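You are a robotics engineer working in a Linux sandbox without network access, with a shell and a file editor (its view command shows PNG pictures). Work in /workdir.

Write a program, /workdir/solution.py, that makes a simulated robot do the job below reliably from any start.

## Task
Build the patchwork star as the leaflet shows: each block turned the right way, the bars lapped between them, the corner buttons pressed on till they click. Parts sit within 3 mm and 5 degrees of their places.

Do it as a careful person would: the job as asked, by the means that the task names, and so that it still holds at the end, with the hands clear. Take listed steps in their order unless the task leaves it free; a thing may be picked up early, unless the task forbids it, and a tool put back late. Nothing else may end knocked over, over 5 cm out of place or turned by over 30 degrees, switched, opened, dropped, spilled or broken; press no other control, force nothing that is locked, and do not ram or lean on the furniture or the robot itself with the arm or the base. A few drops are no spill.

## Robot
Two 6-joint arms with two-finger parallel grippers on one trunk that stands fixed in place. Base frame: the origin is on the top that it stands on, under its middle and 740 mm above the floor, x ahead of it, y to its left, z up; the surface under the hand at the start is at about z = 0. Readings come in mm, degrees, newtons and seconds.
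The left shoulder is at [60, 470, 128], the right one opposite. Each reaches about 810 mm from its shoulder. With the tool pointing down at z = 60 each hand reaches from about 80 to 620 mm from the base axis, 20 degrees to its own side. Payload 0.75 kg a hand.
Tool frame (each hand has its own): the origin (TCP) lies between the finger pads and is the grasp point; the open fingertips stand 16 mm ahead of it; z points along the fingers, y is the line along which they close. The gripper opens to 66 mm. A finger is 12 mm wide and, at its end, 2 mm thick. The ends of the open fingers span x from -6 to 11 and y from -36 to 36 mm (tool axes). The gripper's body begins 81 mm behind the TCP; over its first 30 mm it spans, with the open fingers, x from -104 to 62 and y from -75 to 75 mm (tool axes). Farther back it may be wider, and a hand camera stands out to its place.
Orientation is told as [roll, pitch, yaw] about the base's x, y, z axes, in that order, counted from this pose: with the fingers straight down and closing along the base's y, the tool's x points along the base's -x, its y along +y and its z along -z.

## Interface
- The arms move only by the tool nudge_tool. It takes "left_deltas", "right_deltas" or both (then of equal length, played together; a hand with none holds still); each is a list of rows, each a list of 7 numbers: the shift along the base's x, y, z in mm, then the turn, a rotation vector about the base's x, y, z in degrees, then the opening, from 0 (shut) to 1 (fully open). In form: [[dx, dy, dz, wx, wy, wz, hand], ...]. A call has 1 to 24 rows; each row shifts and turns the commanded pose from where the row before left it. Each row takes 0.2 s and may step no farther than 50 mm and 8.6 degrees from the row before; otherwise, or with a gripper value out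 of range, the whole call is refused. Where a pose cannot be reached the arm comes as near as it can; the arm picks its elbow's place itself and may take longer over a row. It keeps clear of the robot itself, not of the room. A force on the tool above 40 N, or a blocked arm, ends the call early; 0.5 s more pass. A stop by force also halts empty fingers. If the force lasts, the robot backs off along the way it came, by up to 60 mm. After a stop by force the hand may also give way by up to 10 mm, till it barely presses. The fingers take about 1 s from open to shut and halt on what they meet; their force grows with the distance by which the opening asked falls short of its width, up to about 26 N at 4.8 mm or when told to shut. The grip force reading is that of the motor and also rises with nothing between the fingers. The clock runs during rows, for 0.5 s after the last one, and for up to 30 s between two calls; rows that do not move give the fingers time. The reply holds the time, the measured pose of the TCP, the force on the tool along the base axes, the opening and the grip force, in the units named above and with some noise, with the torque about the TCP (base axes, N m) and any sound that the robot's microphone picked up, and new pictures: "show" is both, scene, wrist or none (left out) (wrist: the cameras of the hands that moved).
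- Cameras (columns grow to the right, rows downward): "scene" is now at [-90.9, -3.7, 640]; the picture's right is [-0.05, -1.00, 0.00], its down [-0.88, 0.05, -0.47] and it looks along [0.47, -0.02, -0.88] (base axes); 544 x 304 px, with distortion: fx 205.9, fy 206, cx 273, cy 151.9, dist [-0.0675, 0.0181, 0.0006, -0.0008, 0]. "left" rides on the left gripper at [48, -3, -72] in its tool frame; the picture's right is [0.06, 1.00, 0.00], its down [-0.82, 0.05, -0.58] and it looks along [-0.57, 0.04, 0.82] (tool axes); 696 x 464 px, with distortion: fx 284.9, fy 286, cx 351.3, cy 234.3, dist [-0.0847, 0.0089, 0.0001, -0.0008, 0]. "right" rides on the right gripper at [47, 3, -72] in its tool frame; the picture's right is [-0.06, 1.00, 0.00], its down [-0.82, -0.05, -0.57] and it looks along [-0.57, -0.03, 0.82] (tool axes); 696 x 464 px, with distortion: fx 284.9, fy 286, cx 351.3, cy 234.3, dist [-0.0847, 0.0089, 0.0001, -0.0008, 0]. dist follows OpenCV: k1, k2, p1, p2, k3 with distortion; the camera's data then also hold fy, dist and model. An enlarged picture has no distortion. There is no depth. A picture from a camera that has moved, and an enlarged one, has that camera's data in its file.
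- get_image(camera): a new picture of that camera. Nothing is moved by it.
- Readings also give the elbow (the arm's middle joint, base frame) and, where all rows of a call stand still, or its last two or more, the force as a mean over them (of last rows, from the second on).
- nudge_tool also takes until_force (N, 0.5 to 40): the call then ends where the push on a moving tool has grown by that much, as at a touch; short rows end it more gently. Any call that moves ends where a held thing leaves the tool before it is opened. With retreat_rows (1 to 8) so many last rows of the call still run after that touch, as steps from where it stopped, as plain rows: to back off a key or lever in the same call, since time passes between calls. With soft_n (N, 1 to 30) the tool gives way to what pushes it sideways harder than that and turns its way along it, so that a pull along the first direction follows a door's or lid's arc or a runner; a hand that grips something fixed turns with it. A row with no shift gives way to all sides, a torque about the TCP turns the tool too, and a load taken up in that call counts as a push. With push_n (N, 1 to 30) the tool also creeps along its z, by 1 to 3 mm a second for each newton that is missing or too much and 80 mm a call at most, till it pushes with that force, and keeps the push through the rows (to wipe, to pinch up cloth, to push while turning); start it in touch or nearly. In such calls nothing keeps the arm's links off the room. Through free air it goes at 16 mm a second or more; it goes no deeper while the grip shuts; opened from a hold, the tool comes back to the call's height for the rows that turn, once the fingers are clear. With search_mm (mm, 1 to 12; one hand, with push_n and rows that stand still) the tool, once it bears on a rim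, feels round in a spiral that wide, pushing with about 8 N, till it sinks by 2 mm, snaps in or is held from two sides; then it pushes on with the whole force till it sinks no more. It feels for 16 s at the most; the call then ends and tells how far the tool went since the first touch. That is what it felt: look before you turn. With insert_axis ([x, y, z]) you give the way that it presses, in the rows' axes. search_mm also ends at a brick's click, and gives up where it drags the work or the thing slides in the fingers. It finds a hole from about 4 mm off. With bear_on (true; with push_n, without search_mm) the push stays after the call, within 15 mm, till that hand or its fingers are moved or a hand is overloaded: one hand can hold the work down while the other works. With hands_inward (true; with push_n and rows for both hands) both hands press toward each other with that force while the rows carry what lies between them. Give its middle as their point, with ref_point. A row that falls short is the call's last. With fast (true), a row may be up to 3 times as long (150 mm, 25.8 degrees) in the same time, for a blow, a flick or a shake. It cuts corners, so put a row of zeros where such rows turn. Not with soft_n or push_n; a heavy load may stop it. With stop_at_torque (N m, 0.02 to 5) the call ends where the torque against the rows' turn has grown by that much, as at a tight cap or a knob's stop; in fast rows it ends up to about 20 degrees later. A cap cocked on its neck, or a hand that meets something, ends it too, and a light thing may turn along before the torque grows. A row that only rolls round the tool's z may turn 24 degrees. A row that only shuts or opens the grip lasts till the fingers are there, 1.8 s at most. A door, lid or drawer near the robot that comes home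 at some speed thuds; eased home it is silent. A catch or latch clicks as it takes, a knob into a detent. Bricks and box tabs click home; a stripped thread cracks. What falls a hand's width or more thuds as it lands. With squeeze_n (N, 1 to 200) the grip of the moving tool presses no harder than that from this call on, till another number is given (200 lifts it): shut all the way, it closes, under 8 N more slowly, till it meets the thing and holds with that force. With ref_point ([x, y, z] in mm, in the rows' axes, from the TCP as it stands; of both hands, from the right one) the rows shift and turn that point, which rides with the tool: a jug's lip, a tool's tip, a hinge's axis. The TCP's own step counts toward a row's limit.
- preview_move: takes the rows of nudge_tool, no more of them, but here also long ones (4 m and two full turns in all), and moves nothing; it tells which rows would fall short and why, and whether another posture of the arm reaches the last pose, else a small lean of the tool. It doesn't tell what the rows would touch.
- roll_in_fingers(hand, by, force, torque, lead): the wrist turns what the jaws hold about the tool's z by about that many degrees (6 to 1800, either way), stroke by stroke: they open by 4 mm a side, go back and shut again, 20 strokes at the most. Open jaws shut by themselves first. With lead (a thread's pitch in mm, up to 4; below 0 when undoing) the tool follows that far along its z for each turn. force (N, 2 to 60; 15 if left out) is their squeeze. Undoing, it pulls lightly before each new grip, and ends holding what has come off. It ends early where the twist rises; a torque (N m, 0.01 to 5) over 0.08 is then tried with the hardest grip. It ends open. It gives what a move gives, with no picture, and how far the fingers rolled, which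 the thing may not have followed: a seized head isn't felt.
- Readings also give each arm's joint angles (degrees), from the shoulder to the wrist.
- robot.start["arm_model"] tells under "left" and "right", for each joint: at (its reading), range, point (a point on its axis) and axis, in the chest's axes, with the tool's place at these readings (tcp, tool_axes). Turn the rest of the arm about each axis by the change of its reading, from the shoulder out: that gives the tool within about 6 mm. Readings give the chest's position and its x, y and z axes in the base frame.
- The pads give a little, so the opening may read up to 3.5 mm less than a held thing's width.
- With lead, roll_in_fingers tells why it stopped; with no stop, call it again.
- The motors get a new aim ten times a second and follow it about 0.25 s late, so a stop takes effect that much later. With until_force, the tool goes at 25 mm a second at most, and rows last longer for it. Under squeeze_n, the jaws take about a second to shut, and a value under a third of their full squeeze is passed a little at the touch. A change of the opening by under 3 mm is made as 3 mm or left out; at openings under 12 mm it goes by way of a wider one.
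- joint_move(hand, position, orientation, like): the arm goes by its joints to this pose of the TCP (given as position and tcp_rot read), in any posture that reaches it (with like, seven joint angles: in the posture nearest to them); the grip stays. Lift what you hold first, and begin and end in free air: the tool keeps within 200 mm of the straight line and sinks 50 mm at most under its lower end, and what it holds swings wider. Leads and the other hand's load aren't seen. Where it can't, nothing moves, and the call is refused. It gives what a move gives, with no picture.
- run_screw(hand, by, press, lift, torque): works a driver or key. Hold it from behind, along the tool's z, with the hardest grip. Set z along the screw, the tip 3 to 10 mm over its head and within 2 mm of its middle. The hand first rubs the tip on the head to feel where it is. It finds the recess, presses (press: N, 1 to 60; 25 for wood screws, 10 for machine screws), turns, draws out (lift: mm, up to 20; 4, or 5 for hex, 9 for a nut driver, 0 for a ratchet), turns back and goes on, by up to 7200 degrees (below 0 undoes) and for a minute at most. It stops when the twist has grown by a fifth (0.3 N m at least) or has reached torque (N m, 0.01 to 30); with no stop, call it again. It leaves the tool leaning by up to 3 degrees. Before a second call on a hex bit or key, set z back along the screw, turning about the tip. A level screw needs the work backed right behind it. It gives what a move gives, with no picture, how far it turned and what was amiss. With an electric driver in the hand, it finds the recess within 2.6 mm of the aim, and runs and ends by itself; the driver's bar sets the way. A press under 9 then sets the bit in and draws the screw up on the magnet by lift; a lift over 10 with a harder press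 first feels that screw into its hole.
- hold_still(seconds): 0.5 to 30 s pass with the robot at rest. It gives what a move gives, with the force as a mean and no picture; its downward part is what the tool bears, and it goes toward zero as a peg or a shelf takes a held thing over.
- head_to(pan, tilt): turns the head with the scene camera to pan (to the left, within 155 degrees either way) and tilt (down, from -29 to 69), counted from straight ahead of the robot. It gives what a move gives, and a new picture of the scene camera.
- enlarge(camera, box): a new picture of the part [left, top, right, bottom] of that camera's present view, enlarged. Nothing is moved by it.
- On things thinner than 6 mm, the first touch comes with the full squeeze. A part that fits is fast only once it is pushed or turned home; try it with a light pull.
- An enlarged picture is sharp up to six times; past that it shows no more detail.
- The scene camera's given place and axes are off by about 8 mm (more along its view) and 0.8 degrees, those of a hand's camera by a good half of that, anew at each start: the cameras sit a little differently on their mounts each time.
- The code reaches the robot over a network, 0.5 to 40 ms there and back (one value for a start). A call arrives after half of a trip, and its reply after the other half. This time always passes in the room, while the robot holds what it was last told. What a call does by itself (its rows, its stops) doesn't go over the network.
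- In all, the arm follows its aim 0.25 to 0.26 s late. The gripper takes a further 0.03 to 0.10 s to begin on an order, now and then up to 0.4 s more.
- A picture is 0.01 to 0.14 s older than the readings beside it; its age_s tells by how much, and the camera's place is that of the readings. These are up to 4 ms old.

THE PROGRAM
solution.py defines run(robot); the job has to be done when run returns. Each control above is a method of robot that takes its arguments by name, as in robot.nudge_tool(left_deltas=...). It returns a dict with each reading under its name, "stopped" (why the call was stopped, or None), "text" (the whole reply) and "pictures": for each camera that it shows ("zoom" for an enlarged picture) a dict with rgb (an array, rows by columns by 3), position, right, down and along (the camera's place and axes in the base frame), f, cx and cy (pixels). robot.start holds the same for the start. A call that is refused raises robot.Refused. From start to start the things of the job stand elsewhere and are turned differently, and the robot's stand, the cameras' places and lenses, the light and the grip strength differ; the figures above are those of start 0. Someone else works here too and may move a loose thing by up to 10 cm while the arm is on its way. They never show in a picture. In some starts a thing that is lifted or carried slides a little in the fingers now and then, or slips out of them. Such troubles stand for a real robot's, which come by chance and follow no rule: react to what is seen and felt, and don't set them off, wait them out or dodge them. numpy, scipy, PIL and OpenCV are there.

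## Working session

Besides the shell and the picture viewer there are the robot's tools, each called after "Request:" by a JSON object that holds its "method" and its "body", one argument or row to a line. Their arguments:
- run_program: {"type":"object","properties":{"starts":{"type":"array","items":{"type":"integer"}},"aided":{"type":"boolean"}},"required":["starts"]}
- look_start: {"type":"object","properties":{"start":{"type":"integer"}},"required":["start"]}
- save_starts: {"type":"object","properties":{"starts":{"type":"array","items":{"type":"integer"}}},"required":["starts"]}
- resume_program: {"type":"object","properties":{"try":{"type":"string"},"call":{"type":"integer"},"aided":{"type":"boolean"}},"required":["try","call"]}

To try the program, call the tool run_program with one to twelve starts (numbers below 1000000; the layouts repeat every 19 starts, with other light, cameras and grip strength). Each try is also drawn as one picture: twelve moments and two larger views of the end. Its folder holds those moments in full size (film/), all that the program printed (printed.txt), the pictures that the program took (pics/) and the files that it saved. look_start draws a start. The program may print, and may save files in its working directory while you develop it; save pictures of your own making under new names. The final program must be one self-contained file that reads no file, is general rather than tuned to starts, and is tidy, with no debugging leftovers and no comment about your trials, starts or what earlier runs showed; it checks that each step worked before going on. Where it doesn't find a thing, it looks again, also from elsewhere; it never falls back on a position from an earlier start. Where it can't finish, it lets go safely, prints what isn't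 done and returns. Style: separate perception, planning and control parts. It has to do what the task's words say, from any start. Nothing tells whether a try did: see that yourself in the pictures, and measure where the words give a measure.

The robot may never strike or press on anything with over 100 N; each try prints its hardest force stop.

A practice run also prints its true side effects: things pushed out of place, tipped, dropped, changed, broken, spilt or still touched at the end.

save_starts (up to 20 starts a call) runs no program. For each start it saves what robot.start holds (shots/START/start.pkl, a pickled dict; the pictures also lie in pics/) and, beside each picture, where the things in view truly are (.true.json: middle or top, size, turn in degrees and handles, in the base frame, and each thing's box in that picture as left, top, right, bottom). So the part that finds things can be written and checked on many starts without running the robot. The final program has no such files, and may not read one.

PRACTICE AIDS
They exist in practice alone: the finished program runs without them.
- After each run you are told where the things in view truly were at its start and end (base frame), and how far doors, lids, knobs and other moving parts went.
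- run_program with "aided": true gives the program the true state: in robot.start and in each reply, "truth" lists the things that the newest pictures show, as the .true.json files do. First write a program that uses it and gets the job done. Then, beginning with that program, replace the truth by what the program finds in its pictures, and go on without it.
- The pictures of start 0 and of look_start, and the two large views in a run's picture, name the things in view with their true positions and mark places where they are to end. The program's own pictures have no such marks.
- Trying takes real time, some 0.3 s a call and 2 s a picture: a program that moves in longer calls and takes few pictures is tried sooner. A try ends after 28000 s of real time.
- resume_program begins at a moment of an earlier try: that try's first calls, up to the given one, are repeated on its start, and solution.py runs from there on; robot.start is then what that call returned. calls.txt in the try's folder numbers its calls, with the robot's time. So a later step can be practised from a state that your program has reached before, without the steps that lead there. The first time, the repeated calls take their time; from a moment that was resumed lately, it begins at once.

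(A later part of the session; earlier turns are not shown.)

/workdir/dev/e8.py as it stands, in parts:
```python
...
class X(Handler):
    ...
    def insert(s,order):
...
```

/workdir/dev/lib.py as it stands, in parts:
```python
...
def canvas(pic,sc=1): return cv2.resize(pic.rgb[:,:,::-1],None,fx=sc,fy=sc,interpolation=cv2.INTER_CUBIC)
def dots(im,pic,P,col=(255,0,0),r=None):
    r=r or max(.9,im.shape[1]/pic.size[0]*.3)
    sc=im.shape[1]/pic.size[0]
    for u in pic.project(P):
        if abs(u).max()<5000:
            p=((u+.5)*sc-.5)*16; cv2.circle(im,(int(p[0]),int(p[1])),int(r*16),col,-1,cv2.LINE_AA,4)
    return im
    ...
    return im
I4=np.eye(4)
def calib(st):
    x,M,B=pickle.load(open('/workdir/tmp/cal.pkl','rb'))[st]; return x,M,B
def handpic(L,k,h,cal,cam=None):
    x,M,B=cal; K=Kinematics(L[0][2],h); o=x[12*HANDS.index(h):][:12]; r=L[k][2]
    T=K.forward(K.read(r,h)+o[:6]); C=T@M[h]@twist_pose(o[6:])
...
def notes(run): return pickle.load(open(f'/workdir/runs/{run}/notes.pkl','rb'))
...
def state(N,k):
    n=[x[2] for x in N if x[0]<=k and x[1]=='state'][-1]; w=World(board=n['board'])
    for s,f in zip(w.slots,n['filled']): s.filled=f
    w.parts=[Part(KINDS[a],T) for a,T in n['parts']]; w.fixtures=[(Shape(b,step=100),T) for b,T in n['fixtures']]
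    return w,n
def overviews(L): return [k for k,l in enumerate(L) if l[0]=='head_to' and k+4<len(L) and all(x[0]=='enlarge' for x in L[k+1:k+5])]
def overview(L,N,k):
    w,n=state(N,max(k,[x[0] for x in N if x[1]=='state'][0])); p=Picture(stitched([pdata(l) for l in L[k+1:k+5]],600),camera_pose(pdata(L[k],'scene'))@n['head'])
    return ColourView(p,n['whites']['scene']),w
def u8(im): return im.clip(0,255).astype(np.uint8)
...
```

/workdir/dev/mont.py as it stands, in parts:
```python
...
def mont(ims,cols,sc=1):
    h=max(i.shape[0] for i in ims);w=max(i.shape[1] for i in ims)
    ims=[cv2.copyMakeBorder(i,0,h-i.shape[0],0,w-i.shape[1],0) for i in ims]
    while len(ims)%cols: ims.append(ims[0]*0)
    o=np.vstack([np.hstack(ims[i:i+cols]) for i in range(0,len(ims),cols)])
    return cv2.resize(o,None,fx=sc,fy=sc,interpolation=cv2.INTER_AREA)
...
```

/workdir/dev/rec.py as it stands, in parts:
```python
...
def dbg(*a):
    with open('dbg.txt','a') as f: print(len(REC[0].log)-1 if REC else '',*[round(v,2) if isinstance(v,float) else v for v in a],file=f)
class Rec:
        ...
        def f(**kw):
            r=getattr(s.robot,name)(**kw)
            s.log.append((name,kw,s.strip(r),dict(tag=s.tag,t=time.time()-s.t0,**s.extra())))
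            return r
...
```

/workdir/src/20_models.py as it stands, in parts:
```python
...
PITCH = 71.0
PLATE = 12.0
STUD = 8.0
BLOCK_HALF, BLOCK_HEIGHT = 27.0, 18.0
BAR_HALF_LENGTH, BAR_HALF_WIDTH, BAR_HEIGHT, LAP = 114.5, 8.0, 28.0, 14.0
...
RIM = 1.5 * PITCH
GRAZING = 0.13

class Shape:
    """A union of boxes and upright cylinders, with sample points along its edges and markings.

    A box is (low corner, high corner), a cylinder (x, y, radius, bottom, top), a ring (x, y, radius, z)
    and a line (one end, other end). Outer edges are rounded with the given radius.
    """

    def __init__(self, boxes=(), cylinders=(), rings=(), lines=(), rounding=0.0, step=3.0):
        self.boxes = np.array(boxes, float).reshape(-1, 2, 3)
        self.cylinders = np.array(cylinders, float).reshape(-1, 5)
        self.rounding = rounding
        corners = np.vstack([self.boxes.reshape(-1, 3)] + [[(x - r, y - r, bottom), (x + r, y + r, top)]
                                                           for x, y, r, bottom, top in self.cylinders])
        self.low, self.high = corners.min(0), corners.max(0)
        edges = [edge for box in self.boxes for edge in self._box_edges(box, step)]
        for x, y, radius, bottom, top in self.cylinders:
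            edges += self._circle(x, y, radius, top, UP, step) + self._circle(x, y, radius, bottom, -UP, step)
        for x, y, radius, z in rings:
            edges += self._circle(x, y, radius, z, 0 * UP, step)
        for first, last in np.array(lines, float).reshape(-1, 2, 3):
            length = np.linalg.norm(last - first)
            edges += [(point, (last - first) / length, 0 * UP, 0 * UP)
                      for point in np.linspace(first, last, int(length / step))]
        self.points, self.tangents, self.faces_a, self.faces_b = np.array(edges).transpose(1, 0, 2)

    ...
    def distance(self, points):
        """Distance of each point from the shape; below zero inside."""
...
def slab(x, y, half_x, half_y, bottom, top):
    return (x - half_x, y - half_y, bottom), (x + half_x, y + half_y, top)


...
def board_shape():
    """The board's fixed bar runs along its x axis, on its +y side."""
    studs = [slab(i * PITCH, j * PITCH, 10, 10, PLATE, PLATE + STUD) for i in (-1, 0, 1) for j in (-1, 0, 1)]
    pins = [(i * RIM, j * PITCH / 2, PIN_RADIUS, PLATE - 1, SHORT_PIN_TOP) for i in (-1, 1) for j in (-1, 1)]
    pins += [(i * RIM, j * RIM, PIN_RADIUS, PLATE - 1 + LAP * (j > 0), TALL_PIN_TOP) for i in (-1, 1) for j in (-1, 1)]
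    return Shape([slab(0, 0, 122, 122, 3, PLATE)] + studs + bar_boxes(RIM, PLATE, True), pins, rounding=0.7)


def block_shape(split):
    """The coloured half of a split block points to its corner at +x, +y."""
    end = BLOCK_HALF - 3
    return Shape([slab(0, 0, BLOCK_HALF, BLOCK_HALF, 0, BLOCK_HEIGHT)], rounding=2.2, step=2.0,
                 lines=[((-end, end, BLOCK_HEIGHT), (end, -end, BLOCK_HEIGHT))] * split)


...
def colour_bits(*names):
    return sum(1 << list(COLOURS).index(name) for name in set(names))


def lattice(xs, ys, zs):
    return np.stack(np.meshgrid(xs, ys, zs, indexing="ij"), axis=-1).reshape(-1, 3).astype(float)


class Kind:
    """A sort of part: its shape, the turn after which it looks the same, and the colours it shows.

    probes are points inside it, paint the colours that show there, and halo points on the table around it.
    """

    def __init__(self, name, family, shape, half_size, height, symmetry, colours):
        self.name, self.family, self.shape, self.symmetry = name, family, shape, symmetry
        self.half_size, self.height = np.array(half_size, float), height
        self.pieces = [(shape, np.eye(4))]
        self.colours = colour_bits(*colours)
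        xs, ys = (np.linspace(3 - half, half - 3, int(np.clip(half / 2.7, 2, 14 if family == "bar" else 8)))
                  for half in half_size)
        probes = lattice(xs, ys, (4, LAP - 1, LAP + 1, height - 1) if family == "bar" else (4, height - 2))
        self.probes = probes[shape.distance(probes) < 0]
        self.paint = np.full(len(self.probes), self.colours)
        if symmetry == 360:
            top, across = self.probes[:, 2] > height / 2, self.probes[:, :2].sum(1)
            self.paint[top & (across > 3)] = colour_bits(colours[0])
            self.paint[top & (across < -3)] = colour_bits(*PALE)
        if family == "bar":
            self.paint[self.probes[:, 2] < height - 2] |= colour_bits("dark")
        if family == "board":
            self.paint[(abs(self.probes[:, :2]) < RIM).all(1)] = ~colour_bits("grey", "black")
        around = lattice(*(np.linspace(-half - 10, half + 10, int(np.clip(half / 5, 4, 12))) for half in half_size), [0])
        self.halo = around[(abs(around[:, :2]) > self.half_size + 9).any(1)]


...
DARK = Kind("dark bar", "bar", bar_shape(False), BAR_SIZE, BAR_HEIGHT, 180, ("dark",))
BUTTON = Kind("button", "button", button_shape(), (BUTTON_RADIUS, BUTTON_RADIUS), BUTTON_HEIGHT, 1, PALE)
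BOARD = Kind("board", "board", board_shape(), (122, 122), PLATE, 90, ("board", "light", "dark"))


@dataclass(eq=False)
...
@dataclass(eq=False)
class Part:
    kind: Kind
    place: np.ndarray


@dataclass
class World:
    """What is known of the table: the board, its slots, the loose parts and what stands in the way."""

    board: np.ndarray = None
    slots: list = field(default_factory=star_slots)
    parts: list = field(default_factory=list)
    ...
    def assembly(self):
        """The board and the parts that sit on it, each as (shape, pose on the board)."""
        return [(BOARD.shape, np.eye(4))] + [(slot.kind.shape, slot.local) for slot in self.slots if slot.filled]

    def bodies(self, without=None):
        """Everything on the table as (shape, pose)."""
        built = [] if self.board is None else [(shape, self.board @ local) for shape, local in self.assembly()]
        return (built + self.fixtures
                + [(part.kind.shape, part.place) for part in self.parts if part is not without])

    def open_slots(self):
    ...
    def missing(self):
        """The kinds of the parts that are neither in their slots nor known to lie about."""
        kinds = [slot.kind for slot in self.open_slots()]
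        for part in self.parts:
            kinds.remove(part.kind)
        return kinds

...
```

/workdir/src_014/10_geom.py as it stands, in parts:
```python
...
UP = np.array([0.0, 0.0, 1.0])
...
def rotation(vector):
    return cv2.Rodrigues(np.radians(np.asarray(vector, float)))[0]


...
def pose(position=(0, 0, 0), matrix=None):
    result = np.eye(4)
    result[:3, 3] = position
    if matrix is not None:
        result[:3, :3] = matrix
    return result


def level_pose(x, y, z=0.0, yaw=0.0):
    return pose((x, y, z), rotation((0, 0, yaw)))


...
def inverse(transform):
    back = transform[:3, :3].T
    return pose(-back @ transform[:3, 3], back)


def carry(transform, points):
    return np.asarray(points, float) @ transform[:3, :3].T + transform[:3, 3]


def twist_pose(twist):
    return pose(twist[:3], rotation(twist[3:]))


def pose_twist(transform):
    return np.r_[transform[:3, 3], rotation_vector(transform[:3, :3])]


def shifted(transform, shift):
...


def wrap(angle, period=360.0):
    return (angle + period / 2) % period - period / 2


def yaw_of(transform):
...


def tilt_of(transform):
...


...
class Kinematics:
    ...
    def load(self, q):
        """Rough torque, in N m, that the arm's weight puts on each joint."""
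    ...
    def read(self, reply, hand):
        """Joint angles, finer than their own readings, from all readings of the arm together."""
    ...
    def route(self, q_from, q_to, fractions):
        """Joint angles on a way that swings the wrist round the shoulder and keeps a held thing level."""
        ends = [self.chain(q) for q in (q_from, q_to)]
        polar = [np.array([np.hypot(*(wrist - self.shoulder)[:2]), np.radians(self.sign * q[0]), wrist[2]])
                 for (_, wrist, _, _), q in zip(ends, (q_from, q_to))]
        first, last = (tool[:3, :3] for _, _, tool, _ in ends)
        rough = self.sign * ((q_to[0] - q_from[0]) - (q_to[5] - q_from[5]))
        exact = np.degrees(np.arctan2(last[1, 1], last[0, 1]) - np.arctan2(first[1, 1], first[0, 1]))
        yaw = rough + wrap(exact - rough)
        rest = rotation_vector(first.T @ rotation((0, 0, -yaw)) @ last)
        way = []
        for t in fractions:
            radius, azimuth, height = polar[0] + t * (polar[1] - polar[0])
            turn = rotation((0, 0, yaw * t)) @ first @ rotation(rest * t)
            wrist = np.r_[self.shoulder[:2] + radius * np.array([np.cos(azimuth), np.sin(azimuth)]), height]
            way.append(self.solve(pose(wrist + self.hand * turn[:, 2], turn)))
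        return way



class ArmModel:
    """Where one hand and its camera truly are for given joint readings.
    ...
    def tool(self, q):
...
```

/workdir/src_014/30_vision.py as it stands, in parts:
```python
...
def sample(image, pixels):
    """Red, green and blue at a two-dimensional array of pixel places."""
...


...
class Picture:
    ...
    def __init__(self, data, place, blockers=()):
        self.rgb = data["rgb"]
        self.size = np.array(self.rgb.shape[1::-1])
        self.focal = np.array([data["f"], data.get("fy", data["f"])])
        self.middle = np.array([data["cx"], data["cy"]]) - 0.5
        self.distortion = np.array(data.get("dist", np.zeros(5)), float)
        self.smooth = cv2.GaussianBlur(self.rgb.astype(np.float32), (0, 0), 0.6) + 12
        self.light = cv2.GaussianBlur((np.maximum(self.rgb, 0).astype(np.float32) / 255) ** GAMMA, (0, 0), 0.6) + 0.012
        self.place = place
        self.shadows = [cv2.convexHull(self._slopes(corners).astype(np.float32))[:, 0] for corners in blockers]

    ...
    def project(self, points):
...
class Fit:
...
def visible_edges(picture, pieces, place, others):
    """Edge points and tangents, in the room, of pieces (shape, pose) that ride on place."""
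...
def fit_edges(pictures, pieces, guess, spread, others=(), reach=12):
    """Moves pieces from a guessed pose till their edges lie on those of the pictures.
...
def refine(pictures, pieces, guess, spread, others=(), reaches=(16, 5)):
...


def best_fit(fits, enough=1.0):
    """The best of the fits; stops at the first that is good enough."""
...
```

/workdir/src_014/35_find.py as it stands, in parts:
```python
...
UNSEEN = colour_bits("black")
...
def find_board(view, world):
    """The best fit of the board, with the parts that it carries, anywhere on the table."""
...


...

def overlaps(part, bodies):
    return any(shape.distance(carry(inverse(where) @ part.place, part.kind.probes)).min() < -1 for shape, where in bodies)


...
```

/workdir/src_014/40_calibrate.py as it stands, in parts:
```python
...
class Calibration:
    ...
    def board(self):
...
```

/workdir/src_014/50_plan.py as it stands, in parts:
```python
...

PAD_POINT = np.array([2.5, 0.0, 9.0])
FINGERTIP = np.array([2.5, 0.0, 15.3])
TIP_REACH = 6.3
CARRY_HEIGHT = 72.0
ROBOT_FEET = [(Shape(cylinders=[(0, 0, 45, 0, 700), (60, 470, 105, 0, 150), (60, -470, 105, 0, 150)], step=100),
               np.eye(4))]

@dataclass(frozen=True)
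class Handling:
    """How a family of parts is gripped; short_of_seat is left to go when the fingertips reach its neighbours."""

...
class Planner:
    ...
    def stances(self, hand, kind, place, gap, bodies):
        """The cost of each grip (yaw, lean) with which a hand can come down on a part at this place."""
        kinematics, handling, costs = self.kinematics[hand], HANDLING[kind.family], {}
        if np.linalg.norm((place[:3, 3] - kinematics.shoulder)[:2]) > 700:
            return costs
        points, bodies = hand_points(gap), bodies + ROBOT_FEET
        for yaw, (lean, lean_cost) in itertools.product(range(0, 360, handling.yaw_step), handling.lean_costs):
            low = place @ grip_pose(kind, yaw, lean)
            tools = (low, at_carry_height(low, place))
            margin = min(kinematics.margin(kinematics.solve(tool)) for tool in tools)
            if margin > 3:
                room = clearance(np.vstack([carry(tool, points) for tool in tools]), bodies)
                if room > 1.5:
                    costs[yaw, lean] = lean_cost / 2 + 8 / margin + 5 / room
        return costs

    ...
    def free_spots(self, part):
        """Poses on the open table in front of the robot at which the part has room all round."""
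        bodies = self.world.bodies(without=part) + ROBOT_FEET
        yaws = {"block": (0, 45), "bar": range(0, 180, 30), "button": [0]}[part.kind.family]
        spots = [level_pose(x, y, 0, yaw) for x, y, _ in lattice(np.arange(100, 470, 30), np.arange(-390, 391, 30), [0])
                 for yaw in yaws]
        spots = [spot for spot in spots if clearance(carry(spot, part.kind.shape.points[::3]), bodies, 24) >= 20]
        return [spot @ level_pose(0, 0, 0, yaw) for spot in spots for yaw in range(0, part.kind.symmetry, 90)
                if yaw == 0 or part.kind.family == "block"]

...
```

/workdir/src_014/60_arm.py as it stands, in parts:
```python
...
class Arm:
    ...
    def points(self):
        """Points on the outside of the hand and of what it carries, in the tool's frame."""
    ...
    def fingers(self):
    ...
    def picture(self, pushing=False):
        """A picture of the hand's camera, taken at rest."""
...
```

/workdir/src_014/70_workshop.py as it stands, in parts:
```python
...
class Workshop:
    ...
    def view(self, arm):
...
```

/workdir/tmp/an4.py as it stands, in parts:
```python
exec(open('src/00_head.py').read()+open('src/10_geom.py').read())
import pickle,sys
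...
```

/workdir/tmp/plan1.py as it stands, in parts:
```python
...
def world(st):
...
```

View /workdir/tmp/a.png

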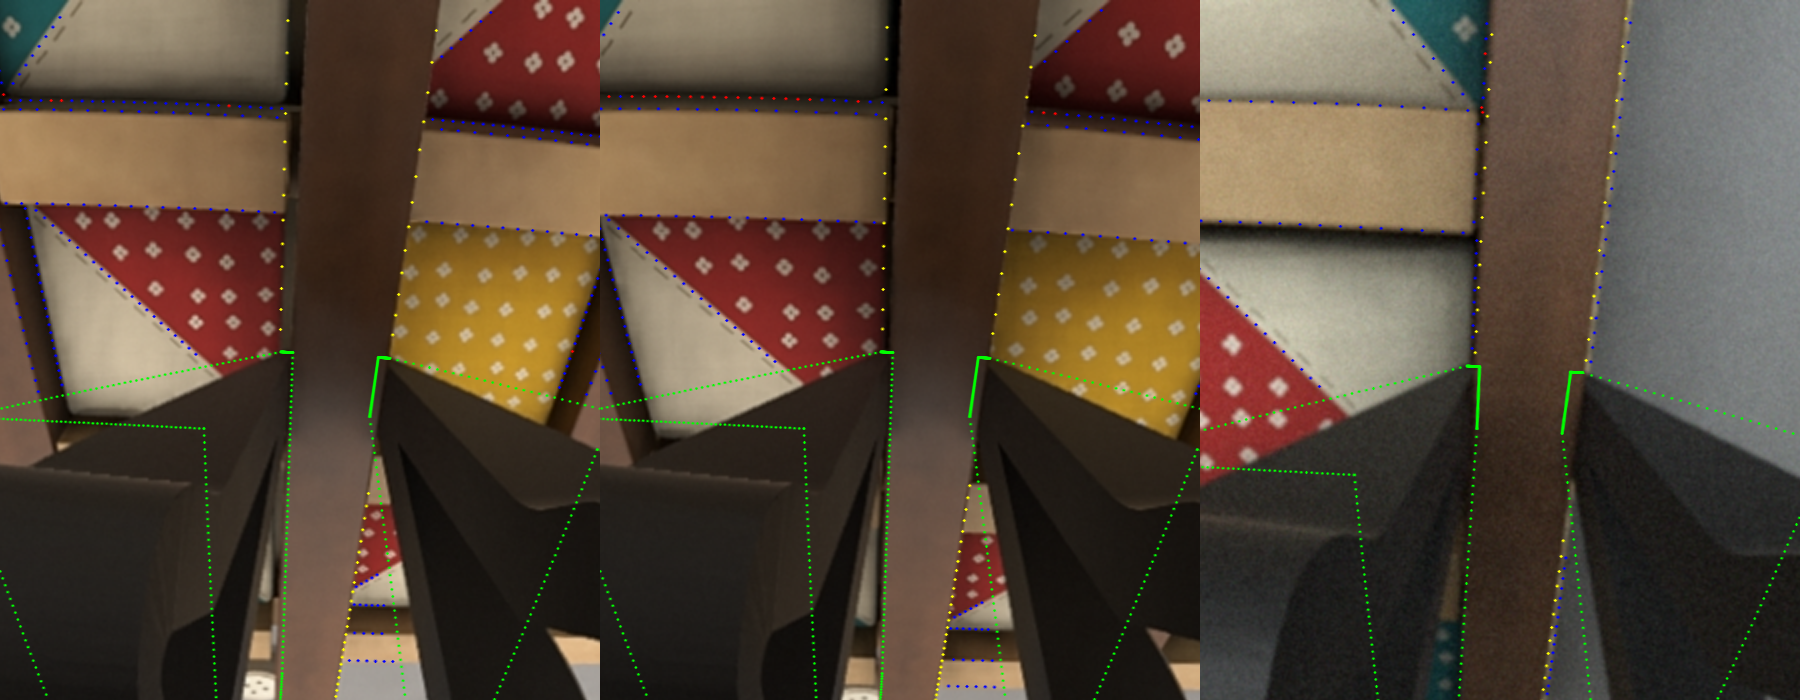

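```bash
cd /workdir
python3 - <<'E'
p='src/10_geom.py'; s=open(p).read()
s=s.replace('''def wrap(angle''','''def unit(vector):
    return vector / np.linalg.norm(vector)


def wrap(angle''')
s=s.replace("        return way\n\n\n\nclass ArmModel","        return way\n\n\nclass ArmModel")
open(p,'w').write(s)

p='src/20_models.py'; s=open(p).read()
s=s.replace('''class Shape:
''','''def lattice(xs, ys, zs):
    return np.stack(np.meshgrid(xs, ys, zs, indexing="ij"), axis=-1).reshape(-1, 3).astype(float)


class Shape:
''',1)
s=s.replace('''def lattice(xs, ys, zs):
    return np.stack(np.meshgrid(xs, ys, zs, indexing="ij"), axis=-1).reshape(-1, 3).astype(float)


class Kind:''','class Kind:')
s=s.replace('''        self.rounding = rounding
        corners = np.vstack([self.boxes.reshape(-1, 3)] + [[(x - r, y - r, bottom), (x + r, y + r, top)]
                                                           for x, y, r, bottom, top in self.cylinders])
        self.low, self.high = corners.min(0), corners.max(0)
''','''        self.rounding, self.colours = rounding, -1
        self.hulls = np.array([lattice(*box.T) for box in self.boxes] + [
            lattice((x - r, x + r), (y - r, y + r), (bottom, top)) for x, y, r, bottom, top in self.cylinders])
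        self.low, self.high = self.hulls.min((0, 1)), self.hulls.max((0, 1))
''')
s=s.replace('''        self.pieces = [(shape, np.eye(4))]
        self.colours = colour_bits(*colours)
''','''        self.pieces, self.middle = [(shape, np.eye(4))], height / 2 * UP
        self.colours = shape.colours = colour_bits(*colours)
''')
s=s.replace('''    end = BLOCK_HALF - 3
    return Shape([slab(0, 0, BLOCK_HALF, BLOCK_HALF, 0, BLOCK_HEIGHT)], rounding=2.2, step=2.0,
                 lines=[((-end, end, BLOCK_HEIGHT), (end, -end, BLOCK_HEIGHT))] * split)
''','''    end, socket = BLOCK_HALF - 3, STUD_HALF * np.array([(1, 1, 0), (-1, 1, 0), (-1, -1, 0), (1, -1, 0)])
    seam = [((-end, end, BLOCK_HEIGHT), (end, -end, BLOCK_HEIGHT))] * split
    return Shape([slab(0, 0, BLOCK_HALF, BLOCK_HALF, 0, BLOCK_HEIGHT)], rounding=2.2, step=2.0,
                 lines=seam + list(zip(socket, np.roll(socket, 1, axis=0))))
''')
s=s.replace("STUD = 8.0\n","STUD_HALF, STUD = 10.0, 8.0\n").replace("slab(i * PITCH, j * PITCH, 10, 10, PLATE, PLATE + STUD) for i in (-1, 0, 1) for j in (-1, 0, 1)]","slab(i * PITCH, j * PITCH, STUD_HALF, STUD_HALF, PLATE, PLATE + STUD)\n             for i in (-1, 0, 1) for j in (-1, 0, 1)]")
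s=s.replace('''class Part:
    kind: Kind
    place: np.ndarray
''','''class Part:
    """A loose part; a stray is one that does not stand upright on the table."""

    kind: Kind
    place: np.ndarray
    stray: bool = False

    @property
    def middle(self):
        return carry(self.place, self.kind.middle)
''')
open(p,'w').write(s)
E
cat > src/36_stray.py <<'E'

# ======================================================================================
# Perception: finding a part that has fallen, however it lies
# ======================================================================================

ANY_WAY = (6, 6, 6, 8, 8, 8)
LOOK_ALIKES = {
    "block": [rotation((flip, 0, 0)) @ rotation((0, 0, yaw)) for flip in (0, 180) for yaw in (0, 90, 180, 270)],
    "bar": [rotation((roll, 0, 0)) for roll in (0, 90, 180, 270)],
    "button": [rotation((flip, 0, 0)) for flip in (0, 180)],
}


class Clues:
    """The colours and edges in one view that may belong to a part and that the known bodies do not account for."""

    def __init__(self, view, kind, bodies, random):
        self.picture = view.picture
        own = view.map & kind.colours > 0
        self.worth = np.select([own & (view.map & self._expected(bodies) == 0), own, view.map == UNSEEN], [1, 0.4, 0], -0.6)
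        self.worth = np.pad(self.worth[1:-1, 1:-1], 1).astype(np.float32)
        logs = np.log(self.picture.light)
        slopes = ((cv2.Sobel(logs, -1, 1, 0) + 1j * cv2.Sobel(logs, -1, 0, 1)) ** 2).sum(2) / 64
        self.edges = slopes / (abs(slopes) + 0.01) * ~self._known_edges(bodies)
        shape = kind.shape
        chosen = random.permutation(np.flatnonzero(shape.faces_a.any(1)))[:70]
        self.points, self.tangents = shape.points[chosen] - kind.middle, shape.tangents[chosen]
        self.faces = shape.faces_a[chosen], shape.faces_b[chosen]
        self.probes = 0.85 * self.points if kind is BUTTON else random.permutation(kind.probes)[:50] - kind.middle

    def _expected(self, bodies):
        expected = np.zeros(self.picture.size[::-1], np.int16)
        hulls = [(carry(where, hull), shape.colours) for shape, where in bodies for hull in shape.hulls]
        for corners, colours in sorted(hulls, key=lambda pair: pair[0][:, 2].max()):
            outline = cv2.convexHull(np.clip(self.picture.project(corners), -9000, 9000).astype(np.int32))
            cv2.fillConvexPoly(expected, outline, colours)
        return expected

    def _known_edges(self, bodies):
        known = np.zeros(self.picture.size[::-1], np.uint8)
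        for pixel in self.picture.project(visible_edges(self.picture, bodies, np.eye(4), ())[0]):
            cv2.circle(known, np.round(pixel).astype(int).tolist(), 2, 1, -1)
        return known > 0

    def _pixels(self, turns, middles, points):
        placed = points @ turns.transpose(0, 2, 1) + middles[:, None]
        return self.picture.project(placed.reshape(-1, 3)).reshape(len(turns), -1, 2)

    def hints(self, points):
        """How much the colour seen at each point speaks for the part."""
        return sample(self.worth, self.picture.project(points).reshape(-1, 100, 2)).ravel()

    def scores(self, turns, middles, blur):
        """How well the part suits the clues at each of many poses; edges count within about blur pixels."""
        field = blur * cv2.GaussianBlur(np.dstack([self.edges.real, self.edges.imag]).astype(np.float32), (0, 0), blur)
        eyes = ((self.picture.place[:3, 3] - middles)[:, None] @ turns)[:, 0]
        facing = np.maximum(*(eyes @ faces.T - (self.points * faces).sum(1) for faces in self.faces)) > 0
        pixels = self._pixels(turns, middles, self.points)
        along = ((self._pixels(turns, middles, self.points + self.tangents) - pixels) @ (1, 1j)) ** 2
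        on_edge = -(sample(field, pixels) @ (1, -1j) * along).real / (abs(along) + 1e-9)
        colours = sample(self.worth, self._pixels(turns, middles, self.probes))
        return colours.mean(1) + (np.clip(on_edge, 0, 1) * facing).sum(1) / (facing.sum(1) + 1e-9)


def rough_poses(views, kind, bodies, low, high, count):
    """Poses between two corners that suit the clues, best first: many are drawn by lot, and the best are improved."""
    random = np.random.default_rng(0)
    clues = [Clues(view, kind, bodies, random) for view in views]

    def wobbles(number, spread):
        return Rotation.from_rotvec(random.normal(size=(number, 3)) * spread, degrees=True).as_matrix()

    def scores(turns, middles, blur):
        lowest = (turns[:, 2] @ clues[0].points.T).min(1) + middles[:, 2]
        return (np.mean([np.maximum(each.scores(turns, middles, blur), -0.1) for each in clues], axis=0)
                - np.maximum(-0.05 * lowest, 0.001 * lowest))

    middles = random.uniform((*low, 6), (*high, 66), (300000, 3))
    odds = (np.mean([np.maximum(each.hints(middles), 0) for each in clues], axis=0) + 0.01) ** 3
    middles = random.choice(middles, 12000, p=odds / odds.sum())
    angles = np.c_[90 * (random.random(len(middles)) < 0.4), random.uniform(0, 360, len(middles))]
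    turns = wobbles(len(middles), 8) @ Rotation.from_euler("xz", angles, degrees=True).as_matrix()
    swing = np.degrees(1 / np.maximum(kind.half_size[[1, 0, 0]], 18))
    for keep, step in ((150, 7), (120, 6), (90, 5), (70, 4), (50, 3), (40, 3), (30, 2), (30, 2), (30, 1.2), (30, 0.8)):
        brood = 1 if keep == 150 else 40
        found = scores(turns, middles, 0.5 + 0.6 * step).reshape(-1, brood)
        best = (np.arange(len(found)) * brood + found.argmax(1))[np.argsort(-found.max(1))[:keep]]
        leaders = [pose(middle - turn @ kind.middle, turn) for turn, middle in zip(turns[best], middles[best])]
        sizes = np.tile(np.linspace(0, step, 40), keep)[:, None]
        turns = np.repeat(turns[best], 40, axis=0) @ wobbles(len(sizes), sizes * swing)
        middles = np.repeat(middles[best], 40, axis=0) + random.normal(size=(len(sizes), 3)) * sizes
    poses = []
    for place in leaders:
        outline = carry(place, kind.shape.points[::9])
        if all(abs(kind.shape.distance(carry(inverse(other), outline))).mean() > 2.5 for other in poses):
            poses.append(place)
    return poses[:count]


def find_stray(views, kind, bodies, guesses):
    """The part at the best of the guessed poses and their look-alikes, fitted to all views; None if it is not there."""
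    pictures, pieces, best, most = [view.picture for view in views], [(kind.shape, pose(-kind.middle))], None, 0
    for guess, turn in itertools.product(guesses, LOOK_ALIKES[kind.family]):
        middle = refine(pictures, pieces, guess @ pose(kind.middle, turn), ANY_WAY, bodies, (8, 4)).place
        fits = [fit_edges([picture], pieces, middle, (1.5, 1.5, 1.5, 0.3, 0.3, 0.3), bodies, 4) for picture in pictures]
        part = Part(kind, middle @ pose(-kind.middle), stray=True)
        likeness = max(view.likeness(kind, part.place) for view in views)
        edges = sum(len(fit.points) for fit in fits) + 1
        quality = sum(fit.quality * len(fit.points) for fit in fits) / edges
        evidence = edges * (quality - 0.55) * (4 + likeness)
        dbg('   try', part.middle, round(tilt_of(part.place)), round(yaw_of(part.place)), 'q', quality, [round(f.quality, 2) for f in fits], edges, 'like', likeness, 'ev', evidence, overlaps(part, bodies + [TABLE], 2))  #DBG
        if evidence > most and quality > 0.7 and likeness > 0.5 and not overlaps(part, bodies + [TABLE], 2):
            best, most = part, evidence
    return best
E
python3 - <<'E'
p='/workdir/src/35_find.py'; s=open(p).read()
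s=s.replace('''def overlaps(part, bodies):
    return any(shape.distance(carry(inverse(where) @ part.place, part.kind.probes)).min() < -1 for shape, where in bodies)
''','''def overlaps(part, bodies, slack=1):
    return any(shape.distance(carry(inverse(where) @ part.place, part.kind.probes)).min() < -slack for shape, where in bodies)
''')
open(p,'w').write(s)
p='/workdir/src/20_models.py'; s=open(p).read()
s=s.replace('''BOARD = Kind("board", "board", board_shape(), (122, 122), PLATE, 90, ("board", "light", "dark"))
''','''BOARD = Kind("board", "board", board_shape(), (122, 122), PLATE, 90, ("board", "light", "dark"))
TABLE = Shape([((-200, -900, -100), (800, 900, 0))], step=1000), np.eye(4)
''')
open(p,'w').write(s)
p='/workdir/dev/lib.py'; s=open(p).read()
s=s.replace("I4=np.eye(4)\n","I4=np.eye(4)\nVERB=[0]\ndef dbg(*a):\n    if VERB[0]: print(*[round(float(v),2) if isinstance(v,float) else v for v in a])\n")
open(p,'w').write(s)
E
cat > tmp/s3.py <<'E'
import sys; sys.path.insert(0,'/workdir/dev')
from lib import *
ims=[]
for st in (112,113,116,118,119):
    L=load(f'014_start{st}'); N=notes(f'014_start{st}')
    k=overviews(L)[-3]; v,w=overview(L,N,k); w,_=state(N,10**6)
    fit=find_board(v,w); v.picture.place=w.board@inverse(fit.place)@v.picture.place
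    kind=w.missing()[0]; t=time.time()
    P=rough_poses([v],kind,w.bodies(),(50,-730),(620,730),4); t1=time.time()-t
    print(st,kind.name,round(t1,1),[ (carry(p,kind.middle).round(),round(tilt_of(p))) for p in P])
    VERB[0]=0; part=find_stray([v],kind,w.bodies(),P); print('  ->',part and (part.middle,round(tilt_of(part.place))),round(time.time()-t-t1,1))
    im=u8(canvas(v.picture,2))
    for p,c in zip(P[::-1],[(0,255,0)]*(len(P)-1)+[(0,255,255)]): dots(im,v.picture,visible_edges(v.picture,kind.pieces,p,())[0],c)
    if part: dots(im,v.picture,visible_edges(v.picture,kind.pieces,part.place,())[0],(255,0,255))
    c=(v.picture.project(carry(P[0],kind.middle)[None])[0]*2).astype(int); x=np.clip(c[0]-300,0,im.shape[1]-600); y=np.clip(c[1]-250,0,im.shape[0]-500)
    ims.append(im[y:y+500,x:x+600])
cv2.imwrite('tmp/a.png',mont(ims,3,1))
E
python3 tmp/s3.py
```

```text
112 dark bar 0.6 [(array([ 409., -165.,   55.]), 46), (array([ 420., -176.,   45.]), 42), (array([ 441., -199.,   27.]), 36), (array([ 432., -203.,   41.]), 36)]
  -> (array([ 426.66, -201.91,   37.55]), 56) 0.6
113 dark bar 0.5 [(array([117.,  84.,  19.]), 79), (array([115.,  83.,  27.]), 69), (array([112.,  81.,  39.]), 73), (array([114.,  84.,  25.]), 72)]
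  -> (array([118.27,  85.77,  10.28]), 90) 0.6
116 teal block 0.5 [(array([312.,  58.,  23.]), 27), (array([316.,  57.,  13.]), 0), (array([314.,  57.,  18.]), 4), (array([314.,  57.,  27.]), 23)]
  -> None 1.0
118 dark bar 0.6 [(array([ 575., -707.,   65.]), 60), (array([ 586., -725.,   49.]), 125), (array([ 583., -729.,   46.]), 53), (array([ 572., -712.,   60.]), 54)]
  -> (array([ 576.13, -705.05,   63.68]), 62) 0.6
119 light bar 0.6 [(array([ 295., -175.,   67.]), 38), (array([ 304., -177.,   53.]), 33), (array([ 308., -150.,   37.]), 1), (array([ 310., -160.,   38.]), 65)]
  -> (array([ 306.72, -149.88,   40.09]), 1) 0.7
```

View /workdir/tmp/a.png

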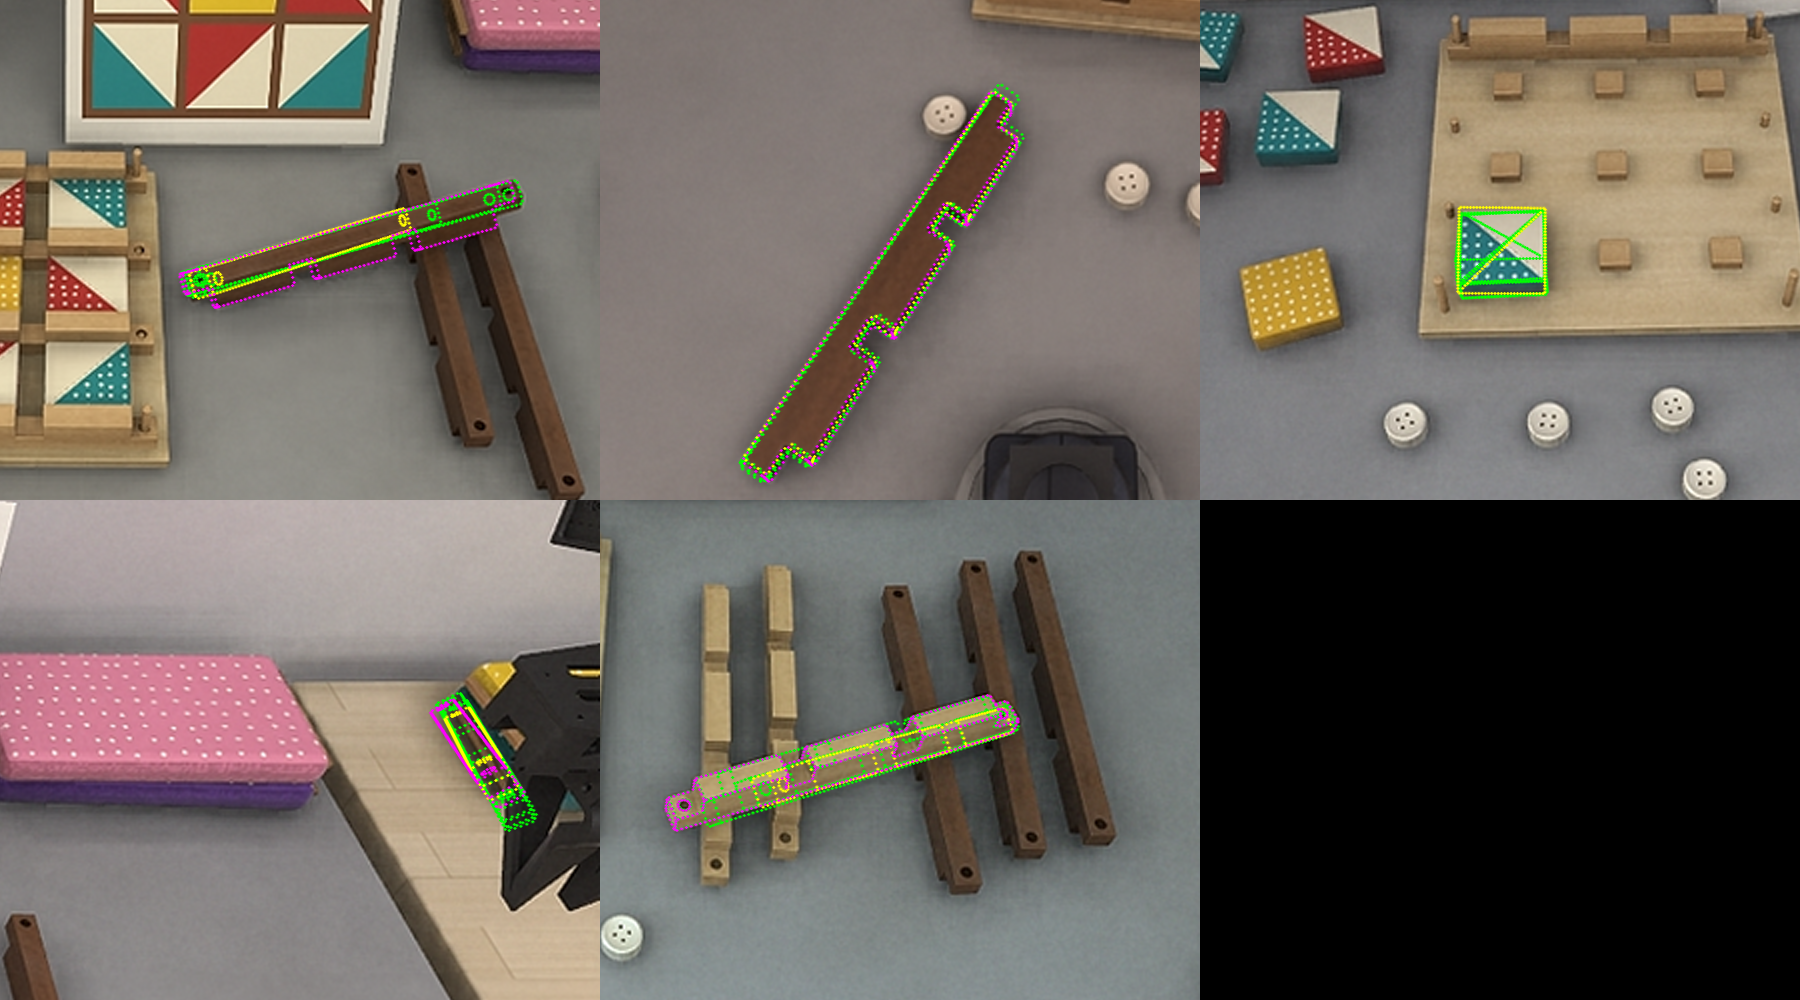

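```bash
cd /workdir && python3 - <<'E'
p='src/30_vision.py'; s=open(p).read()
s=s.replace("        self.place = place\n        self.shadows","        self.place, self.blockers = place, list(blockers)\n        self.shadows")
open(p,'w').write(s)

p='src/20_models.py'; s=open(p).read()
s=s.replace("self.rounding, self.colours = rounding, -1","self.rounding, self.colours = rounding, 0")
s=s.replace('''        self.probes = probes[shape.distance(probes) < 0]
''','''        in_socket = (abs(probes) < (STUD_HALF + 1, STUD_HALF + 1, STUD)).all(1) & (family == "block")
        self.probes = probes[(shape.distance(probes) < 0) & ~in_socket]
''')
s=s.replace('''TABLE = Shape([((-200, -900, -100), (800, 900, 0))], step=1000), np.eye(4)
''','''TABLE = Shape([((-200, -900, -100), (800, 900, 0))], step=1000), np.eye(4)
ROBOT_FEET = Shape(cylinders=[(0, 0, 45, 0, 400), (60, 470, 105, 0, 150), (60, -470, 105, 0, 150)], step=100), np.eye(4)
''')
s=s.replace('''    def bodies(self, without=None):
        """Everything on the table as (shape, pose)."""
        built = [] if self.board is None else [(shape, self.board @ local) for shape, local in self.assembly()]
        return (built + self.fixtures
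                + [(part.kind.shape, part.place) for part in self.parts if part is not without])
''','''    def bodies(self, without=None):
        """Everything on the table as (shape, pose)."""
        built = [] if self.board is None else [(shape, self.board @ local) for shape, local in self.assembly()]
        return built + self.fixtures + [(part.kind.shape, part.place) for part in self.parts if part is not without]
''')
open(p,'w').write(s)

p='src/36_stray.py'; s=open(p).read()
a=s.index('    def __init__(self, view, kind, bodies, random):'); b=s.index('    def _known_edges')
s=s[:a]+'''    def __init__(self, view, kind, bodies, random):
        self.picture, shape = view.picture, kind.shape
        expected, own = self._expected(bodies + [ROBOT_FEET]), view.map & kind.colours > 0
        self.worth = np.select([(expected == 0) | (view.map == UNSEEN), own & (view.map & expected == 0), own],
                               [0, 1, 0.4], -0.6).astype(np.float32)
        logs = np.log(self.picture.light)
        slopes = ((cv2.Sobel(logs, -1, 1, 0) + 1j * cv2.Sobel(logs, -1, 0, 1)) ** 2).sum(2) / 64
        self.edges = slopes / (abs(slopes) + 0.01) * (expected != 0) * ~self._known_edges(bodies)
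        chosen = random.permutation(np.flatnonzero(shape.faces_a.any(1)))[:90]
        self.points, self.tangents = shape.points[chosen] - kind.middle, shape.tangents[chosen]
        self.faces = shape.faces_a[chosen], shape.faces_b[chosen]

    def _expected(self, bodies):
        """For each pixel the colours that it should show; none where the robot or a leaflet is in the way."""
        expected = np.pad(np.full(self.picture.size[::-1] - 2, colour_bits("grey"), np.int16), 1)
        hulls = [(carry(where, hull), shape.colours) for shape, where in bodies for hull in shape.hulls]
        hulls.sort(key=lambda pair: pair[0][:, 2].max())
        for corners, colours in hulls + [(corners, 0) for corners in self.picture.blockers]:
            outline = cv2.convexHull(np.clip(self.picture.project(corners), -9000, 9000).astype(np.int32))
            cv2.fillConvexPoly(expected[1:-1, 1:-1], outline - 1, colours)
        return expected

'''+s[b:]
a=s.index('        facing = np.maximum('); b=s.index('def rough_poses')
s=s[:a]+'''        a, b = (eyes @ faces.T > (self.points * faces).sum(1) for faces in self.faces)
        pixels = self._pixels(turns, middles, self.points)
        along = ((self._pixels(turns, middles, self.points + self.tangents) - pixels) @ (1, 1j)) ** 2
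        on_edge = np.clip(-(sample(field, pixels) @ (1, -1j) * along).real / (abs(along) + 1e-9), 0, 1)
        inside, outside = (sample(self.worth, self._pixels(turns, middles, self.points + way * sum(self.faces)))
                           for way in (-3, 3))
        return (inside.mean(1) + np.average(on_edge, 1, (a | b) + 1e-9)
                - np.average(np.maximum(outside - 0.4, 0), 1, (a ^ b) + 1e-9))


'''+s[b:]
s=s.replace('''    for keep, step in ((150, 7), (120, 6), (90, 5), (70, 4), (50, 3), (40, 3), (30, 2), (30, 2), (30, 1.2), (30, 0.8)):
        brood = 1 if keep == 150 else 40
        found = scores(turns, middles, 0.5 + 0.6 * step).reshape(-1, brood)
        best = (np.arange(len(found)) * brood + found.argmax(1))[np.argsort(-found.max(1))[:keep]]
        leaders = [pose(middle - turn @ kind.middle, turn) for turn, middle in zip(turns[best], middles[best])]
        sizes = np.tile(np.linspace(0, step, 40), keep)[:, None]
        turns = np.repeat(turns[best], 40, axis=0) @ wobbles(len(sizes), sizes * swing)
        middles = np.repeat(middles[best], 40, axis=0) + random.normal(size=(len(sizes), 3)) * sizes
    poses = []
    for place in leaders:
''','''    found = scores(turns, middles, 5)
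    for count_left, step in zip(np.geomspace(250, 30, 24).astype(int), np.geomspace(8, 1, 24)):
        leaders = np.argsort(-found)[:count_left]
        sizes = np.tile(np.linspace(0, step, BROOD), count_left)[:, None] * (random.random((count_left * BROOD, 6)) < 0.5)
        turns = np.repeat(turns[leaders], BROOD, axis=0)
        middles = np.repeat(middles[leaders], BROOD, axis=0) + (turns @ random.normal(0, sizes[:, :3])[..., None])[..., 0]
        turns = turns @ wobbles(len(turns), sizes[:, 3:] * swing)
        found = scores(turns, middles, 0.5 + 0.5 * step)
        best = np.arange(count_left) * BROOD + found.reshape(-1, BROOD).argmax(1)
        turns, middles, found = turns[best], middles[best], found[best]
    poses = []
    for index in np.argsort(-found):
        place = pose(middles[index], turns[index]) @ pose(-kind.middle)
''')
s=s.replace("ANY_WAY = (6, 6, 6, 8, 8, 8)\n","ANY_WAY = (6, 6, 6, 8, 8, 8)\nBROOD = 30\n")
open(p,'w').write(s)
E
cat > src/37_track.py <<'E'

# ======================================================================================
# Perception: following the board and a held part
# ======================================================================================

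PAD_POINT = np.array([2.5, 0.0, 9.0])


def pad_frame(tool):
    """A frame between the finger pads: y is their closing line, and z points as nearly up as it can."""
    level = unit(np.cross(tool[:3, 1], UP))
    return pose(carry(tool, PAD_POINT), np.c_[level, tool[:3, 1], np.cross(level, tool[:3, 1])])


def track_board(picture, world, others):
    """The fit of the board near its last known pose."""
    shifts = sorted(itertools.product((0, -6, 6), repeat=2), key=np.linalg.norm)
    return best_fit((refine([picture], world.assembly(), world.board @ level_pose(*shift), (3, 3, 2, 0.3, 0.3, 1), others)
                     for shift in shifts), 0.82)


def track_held(pictures, kind, guess, tool, others=(), fresh=False):
    """The fit of a part in the fingers. Once gripped it can only slide along the pads and tip about their line.

    A dark bar's plain top does not tell the hand's camera alone how far it has moved along itself or tipped.
    """
    pads, blind = pad_frame(tool), kind is DARK and len(pictures) == 1
    pieces = [(kind.shape, inverse(pads) @ guess)]
    across, spin, reaches = (2, 3, (10, 4)) if fresh else (0.3, 0.3, (6, 3))
    spread = (0.1 if blind else 3, across, 3, 0.2, 3 if kind.family == "bar" and not blind else 0.2, spin)

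    def fits(slips):
        for along, down, tip in slips:
            fit = refine(pictures, pieces, pads @ twist_pose((along, 0, -down, 0, tip, 0)), spread, others, reaches)
            doubt = 0.01 * np.linalg.norm(pose_twist(inverse(pads) @ fit.place))
            yield Fit(fit.place @ pieces[0][1], fit.points, fit.quality - doubt)

    slides = [(0, 0, 0), (0, 4, 0), (0, 8, 0)] + [(-3, 0, 0), (3, 0, 0), (0, 0, -3), (0, 0, 3)] * (len(pictures) > 1)
    best = best_fit(fits(slides), 0.93 if len(pictures) == 1 else 1)
    if best.quality < 0.75:
        best = best_fit([best, *fits(itertools.product([0], (0, 5, 10), (-5, 5, -11, 11)))])
    return best


def track_seated(pictures, kind, seat, others):
    """The fit of a part that stands on or over its seat."""
    spread = (0.5, 0.5, 3, 0.3 if kind.family == "bar" else 1, 2, 0.01 if kind is BUTTON else 0.5)
    return best_fit((refine(pictures, kind.pieces, shifted(seat, lift * UP), spread, others, (6, 3))
                     for lift in (0, 4, 8, 12)), 0.85)


def end_heights(kind, place, seat):
    """How high the lower and the higher end of a part stand over its seat."""
    offset = inverse(seat) @ place
    return offset[2, 3] + np.array([-1, 1]) * abs(offset[2, 0]) * (RIM if kind.family == "bar" else 0)


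def misplacement(kind, place, seat):
    """How far a part is from its seat: (x, y, height of its higher end, turn), along the seat's axes."""
    offset = inverse(seat) @ place
    return np.r_[offset[:2, 3], end_heights(kind, place, seat)[1], wrap(yaw_of(offset), kind.symmetry)]
E
python3 - <<'E'
p='/workdir/src/50_plan.py'; s=open(p).read()
s=s.replace("PAD_POINT = np.array([2.5, 0.0, 9.0])\n","")
a=s.index('ROBOT_FEET = [');b=s.index('\n\n@dataclass(frozen=True)')
s=s[:a]+s[b:]
s=s.replace('bodies + ROBOT_FEET','bodies + [ROBOT_FEET]').replace(') + ROBOT_FEET',') + [ROBOT_FEET]')
open(p,'w').write(s)
E
python3 tmp/s3.py
```

```text
112 dark bar 1.9 [(array([ 397., -164.,   60.]), 54), (array([ 432., -205.,   30.]), 9), (array([ 434., -205.,   29.]), 54), (array([ 426., -204.,   40.]), 55)]
  -> (array([ 431.6 , -205.31,   31.56]), 12) 0.6
113 dark bar 2.1 [(array([ 466., -705.,   50.]), 52), (array([ 473., -712.,   44.]), 51), (array([ 494., -704.,   50.]), 50), (array([ 544., -724.,   32.]), 56)]
  -> None 0.6
116 teal block 2.0 [(array([317.,  58.,  13.]), 1), (array([315.,  58.,  17.]), 1), (array([313.,  58.,  21.]), 1), (array([309.,  57.,  27.]), 1)]
  -> (array([314.09,  57.94,  19.  ]), 2) 1.0
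118 dark bar 2.0 [(array([ 586., -722.,   52.]), 60), (array([ 572., -718.,   56.]), 57), (array([ 589., -719.,   55.]), 127), (array([ 604., -726.,   50.]), 57)]
  -> (array([ 589.33, -719.14,   51.86]), 62) 0.6
119 light bar 2.1 [(array([ 314., -152.,   28.]), 2), (array([ 308., -150.,   39.]), 3), (array([ 306., -150.,   42.]), 3), (array([ 316., -152.,   25.]), 4)]
  -> (array([ 306.66, -149.86,   40.19]), 1) 0.7
```

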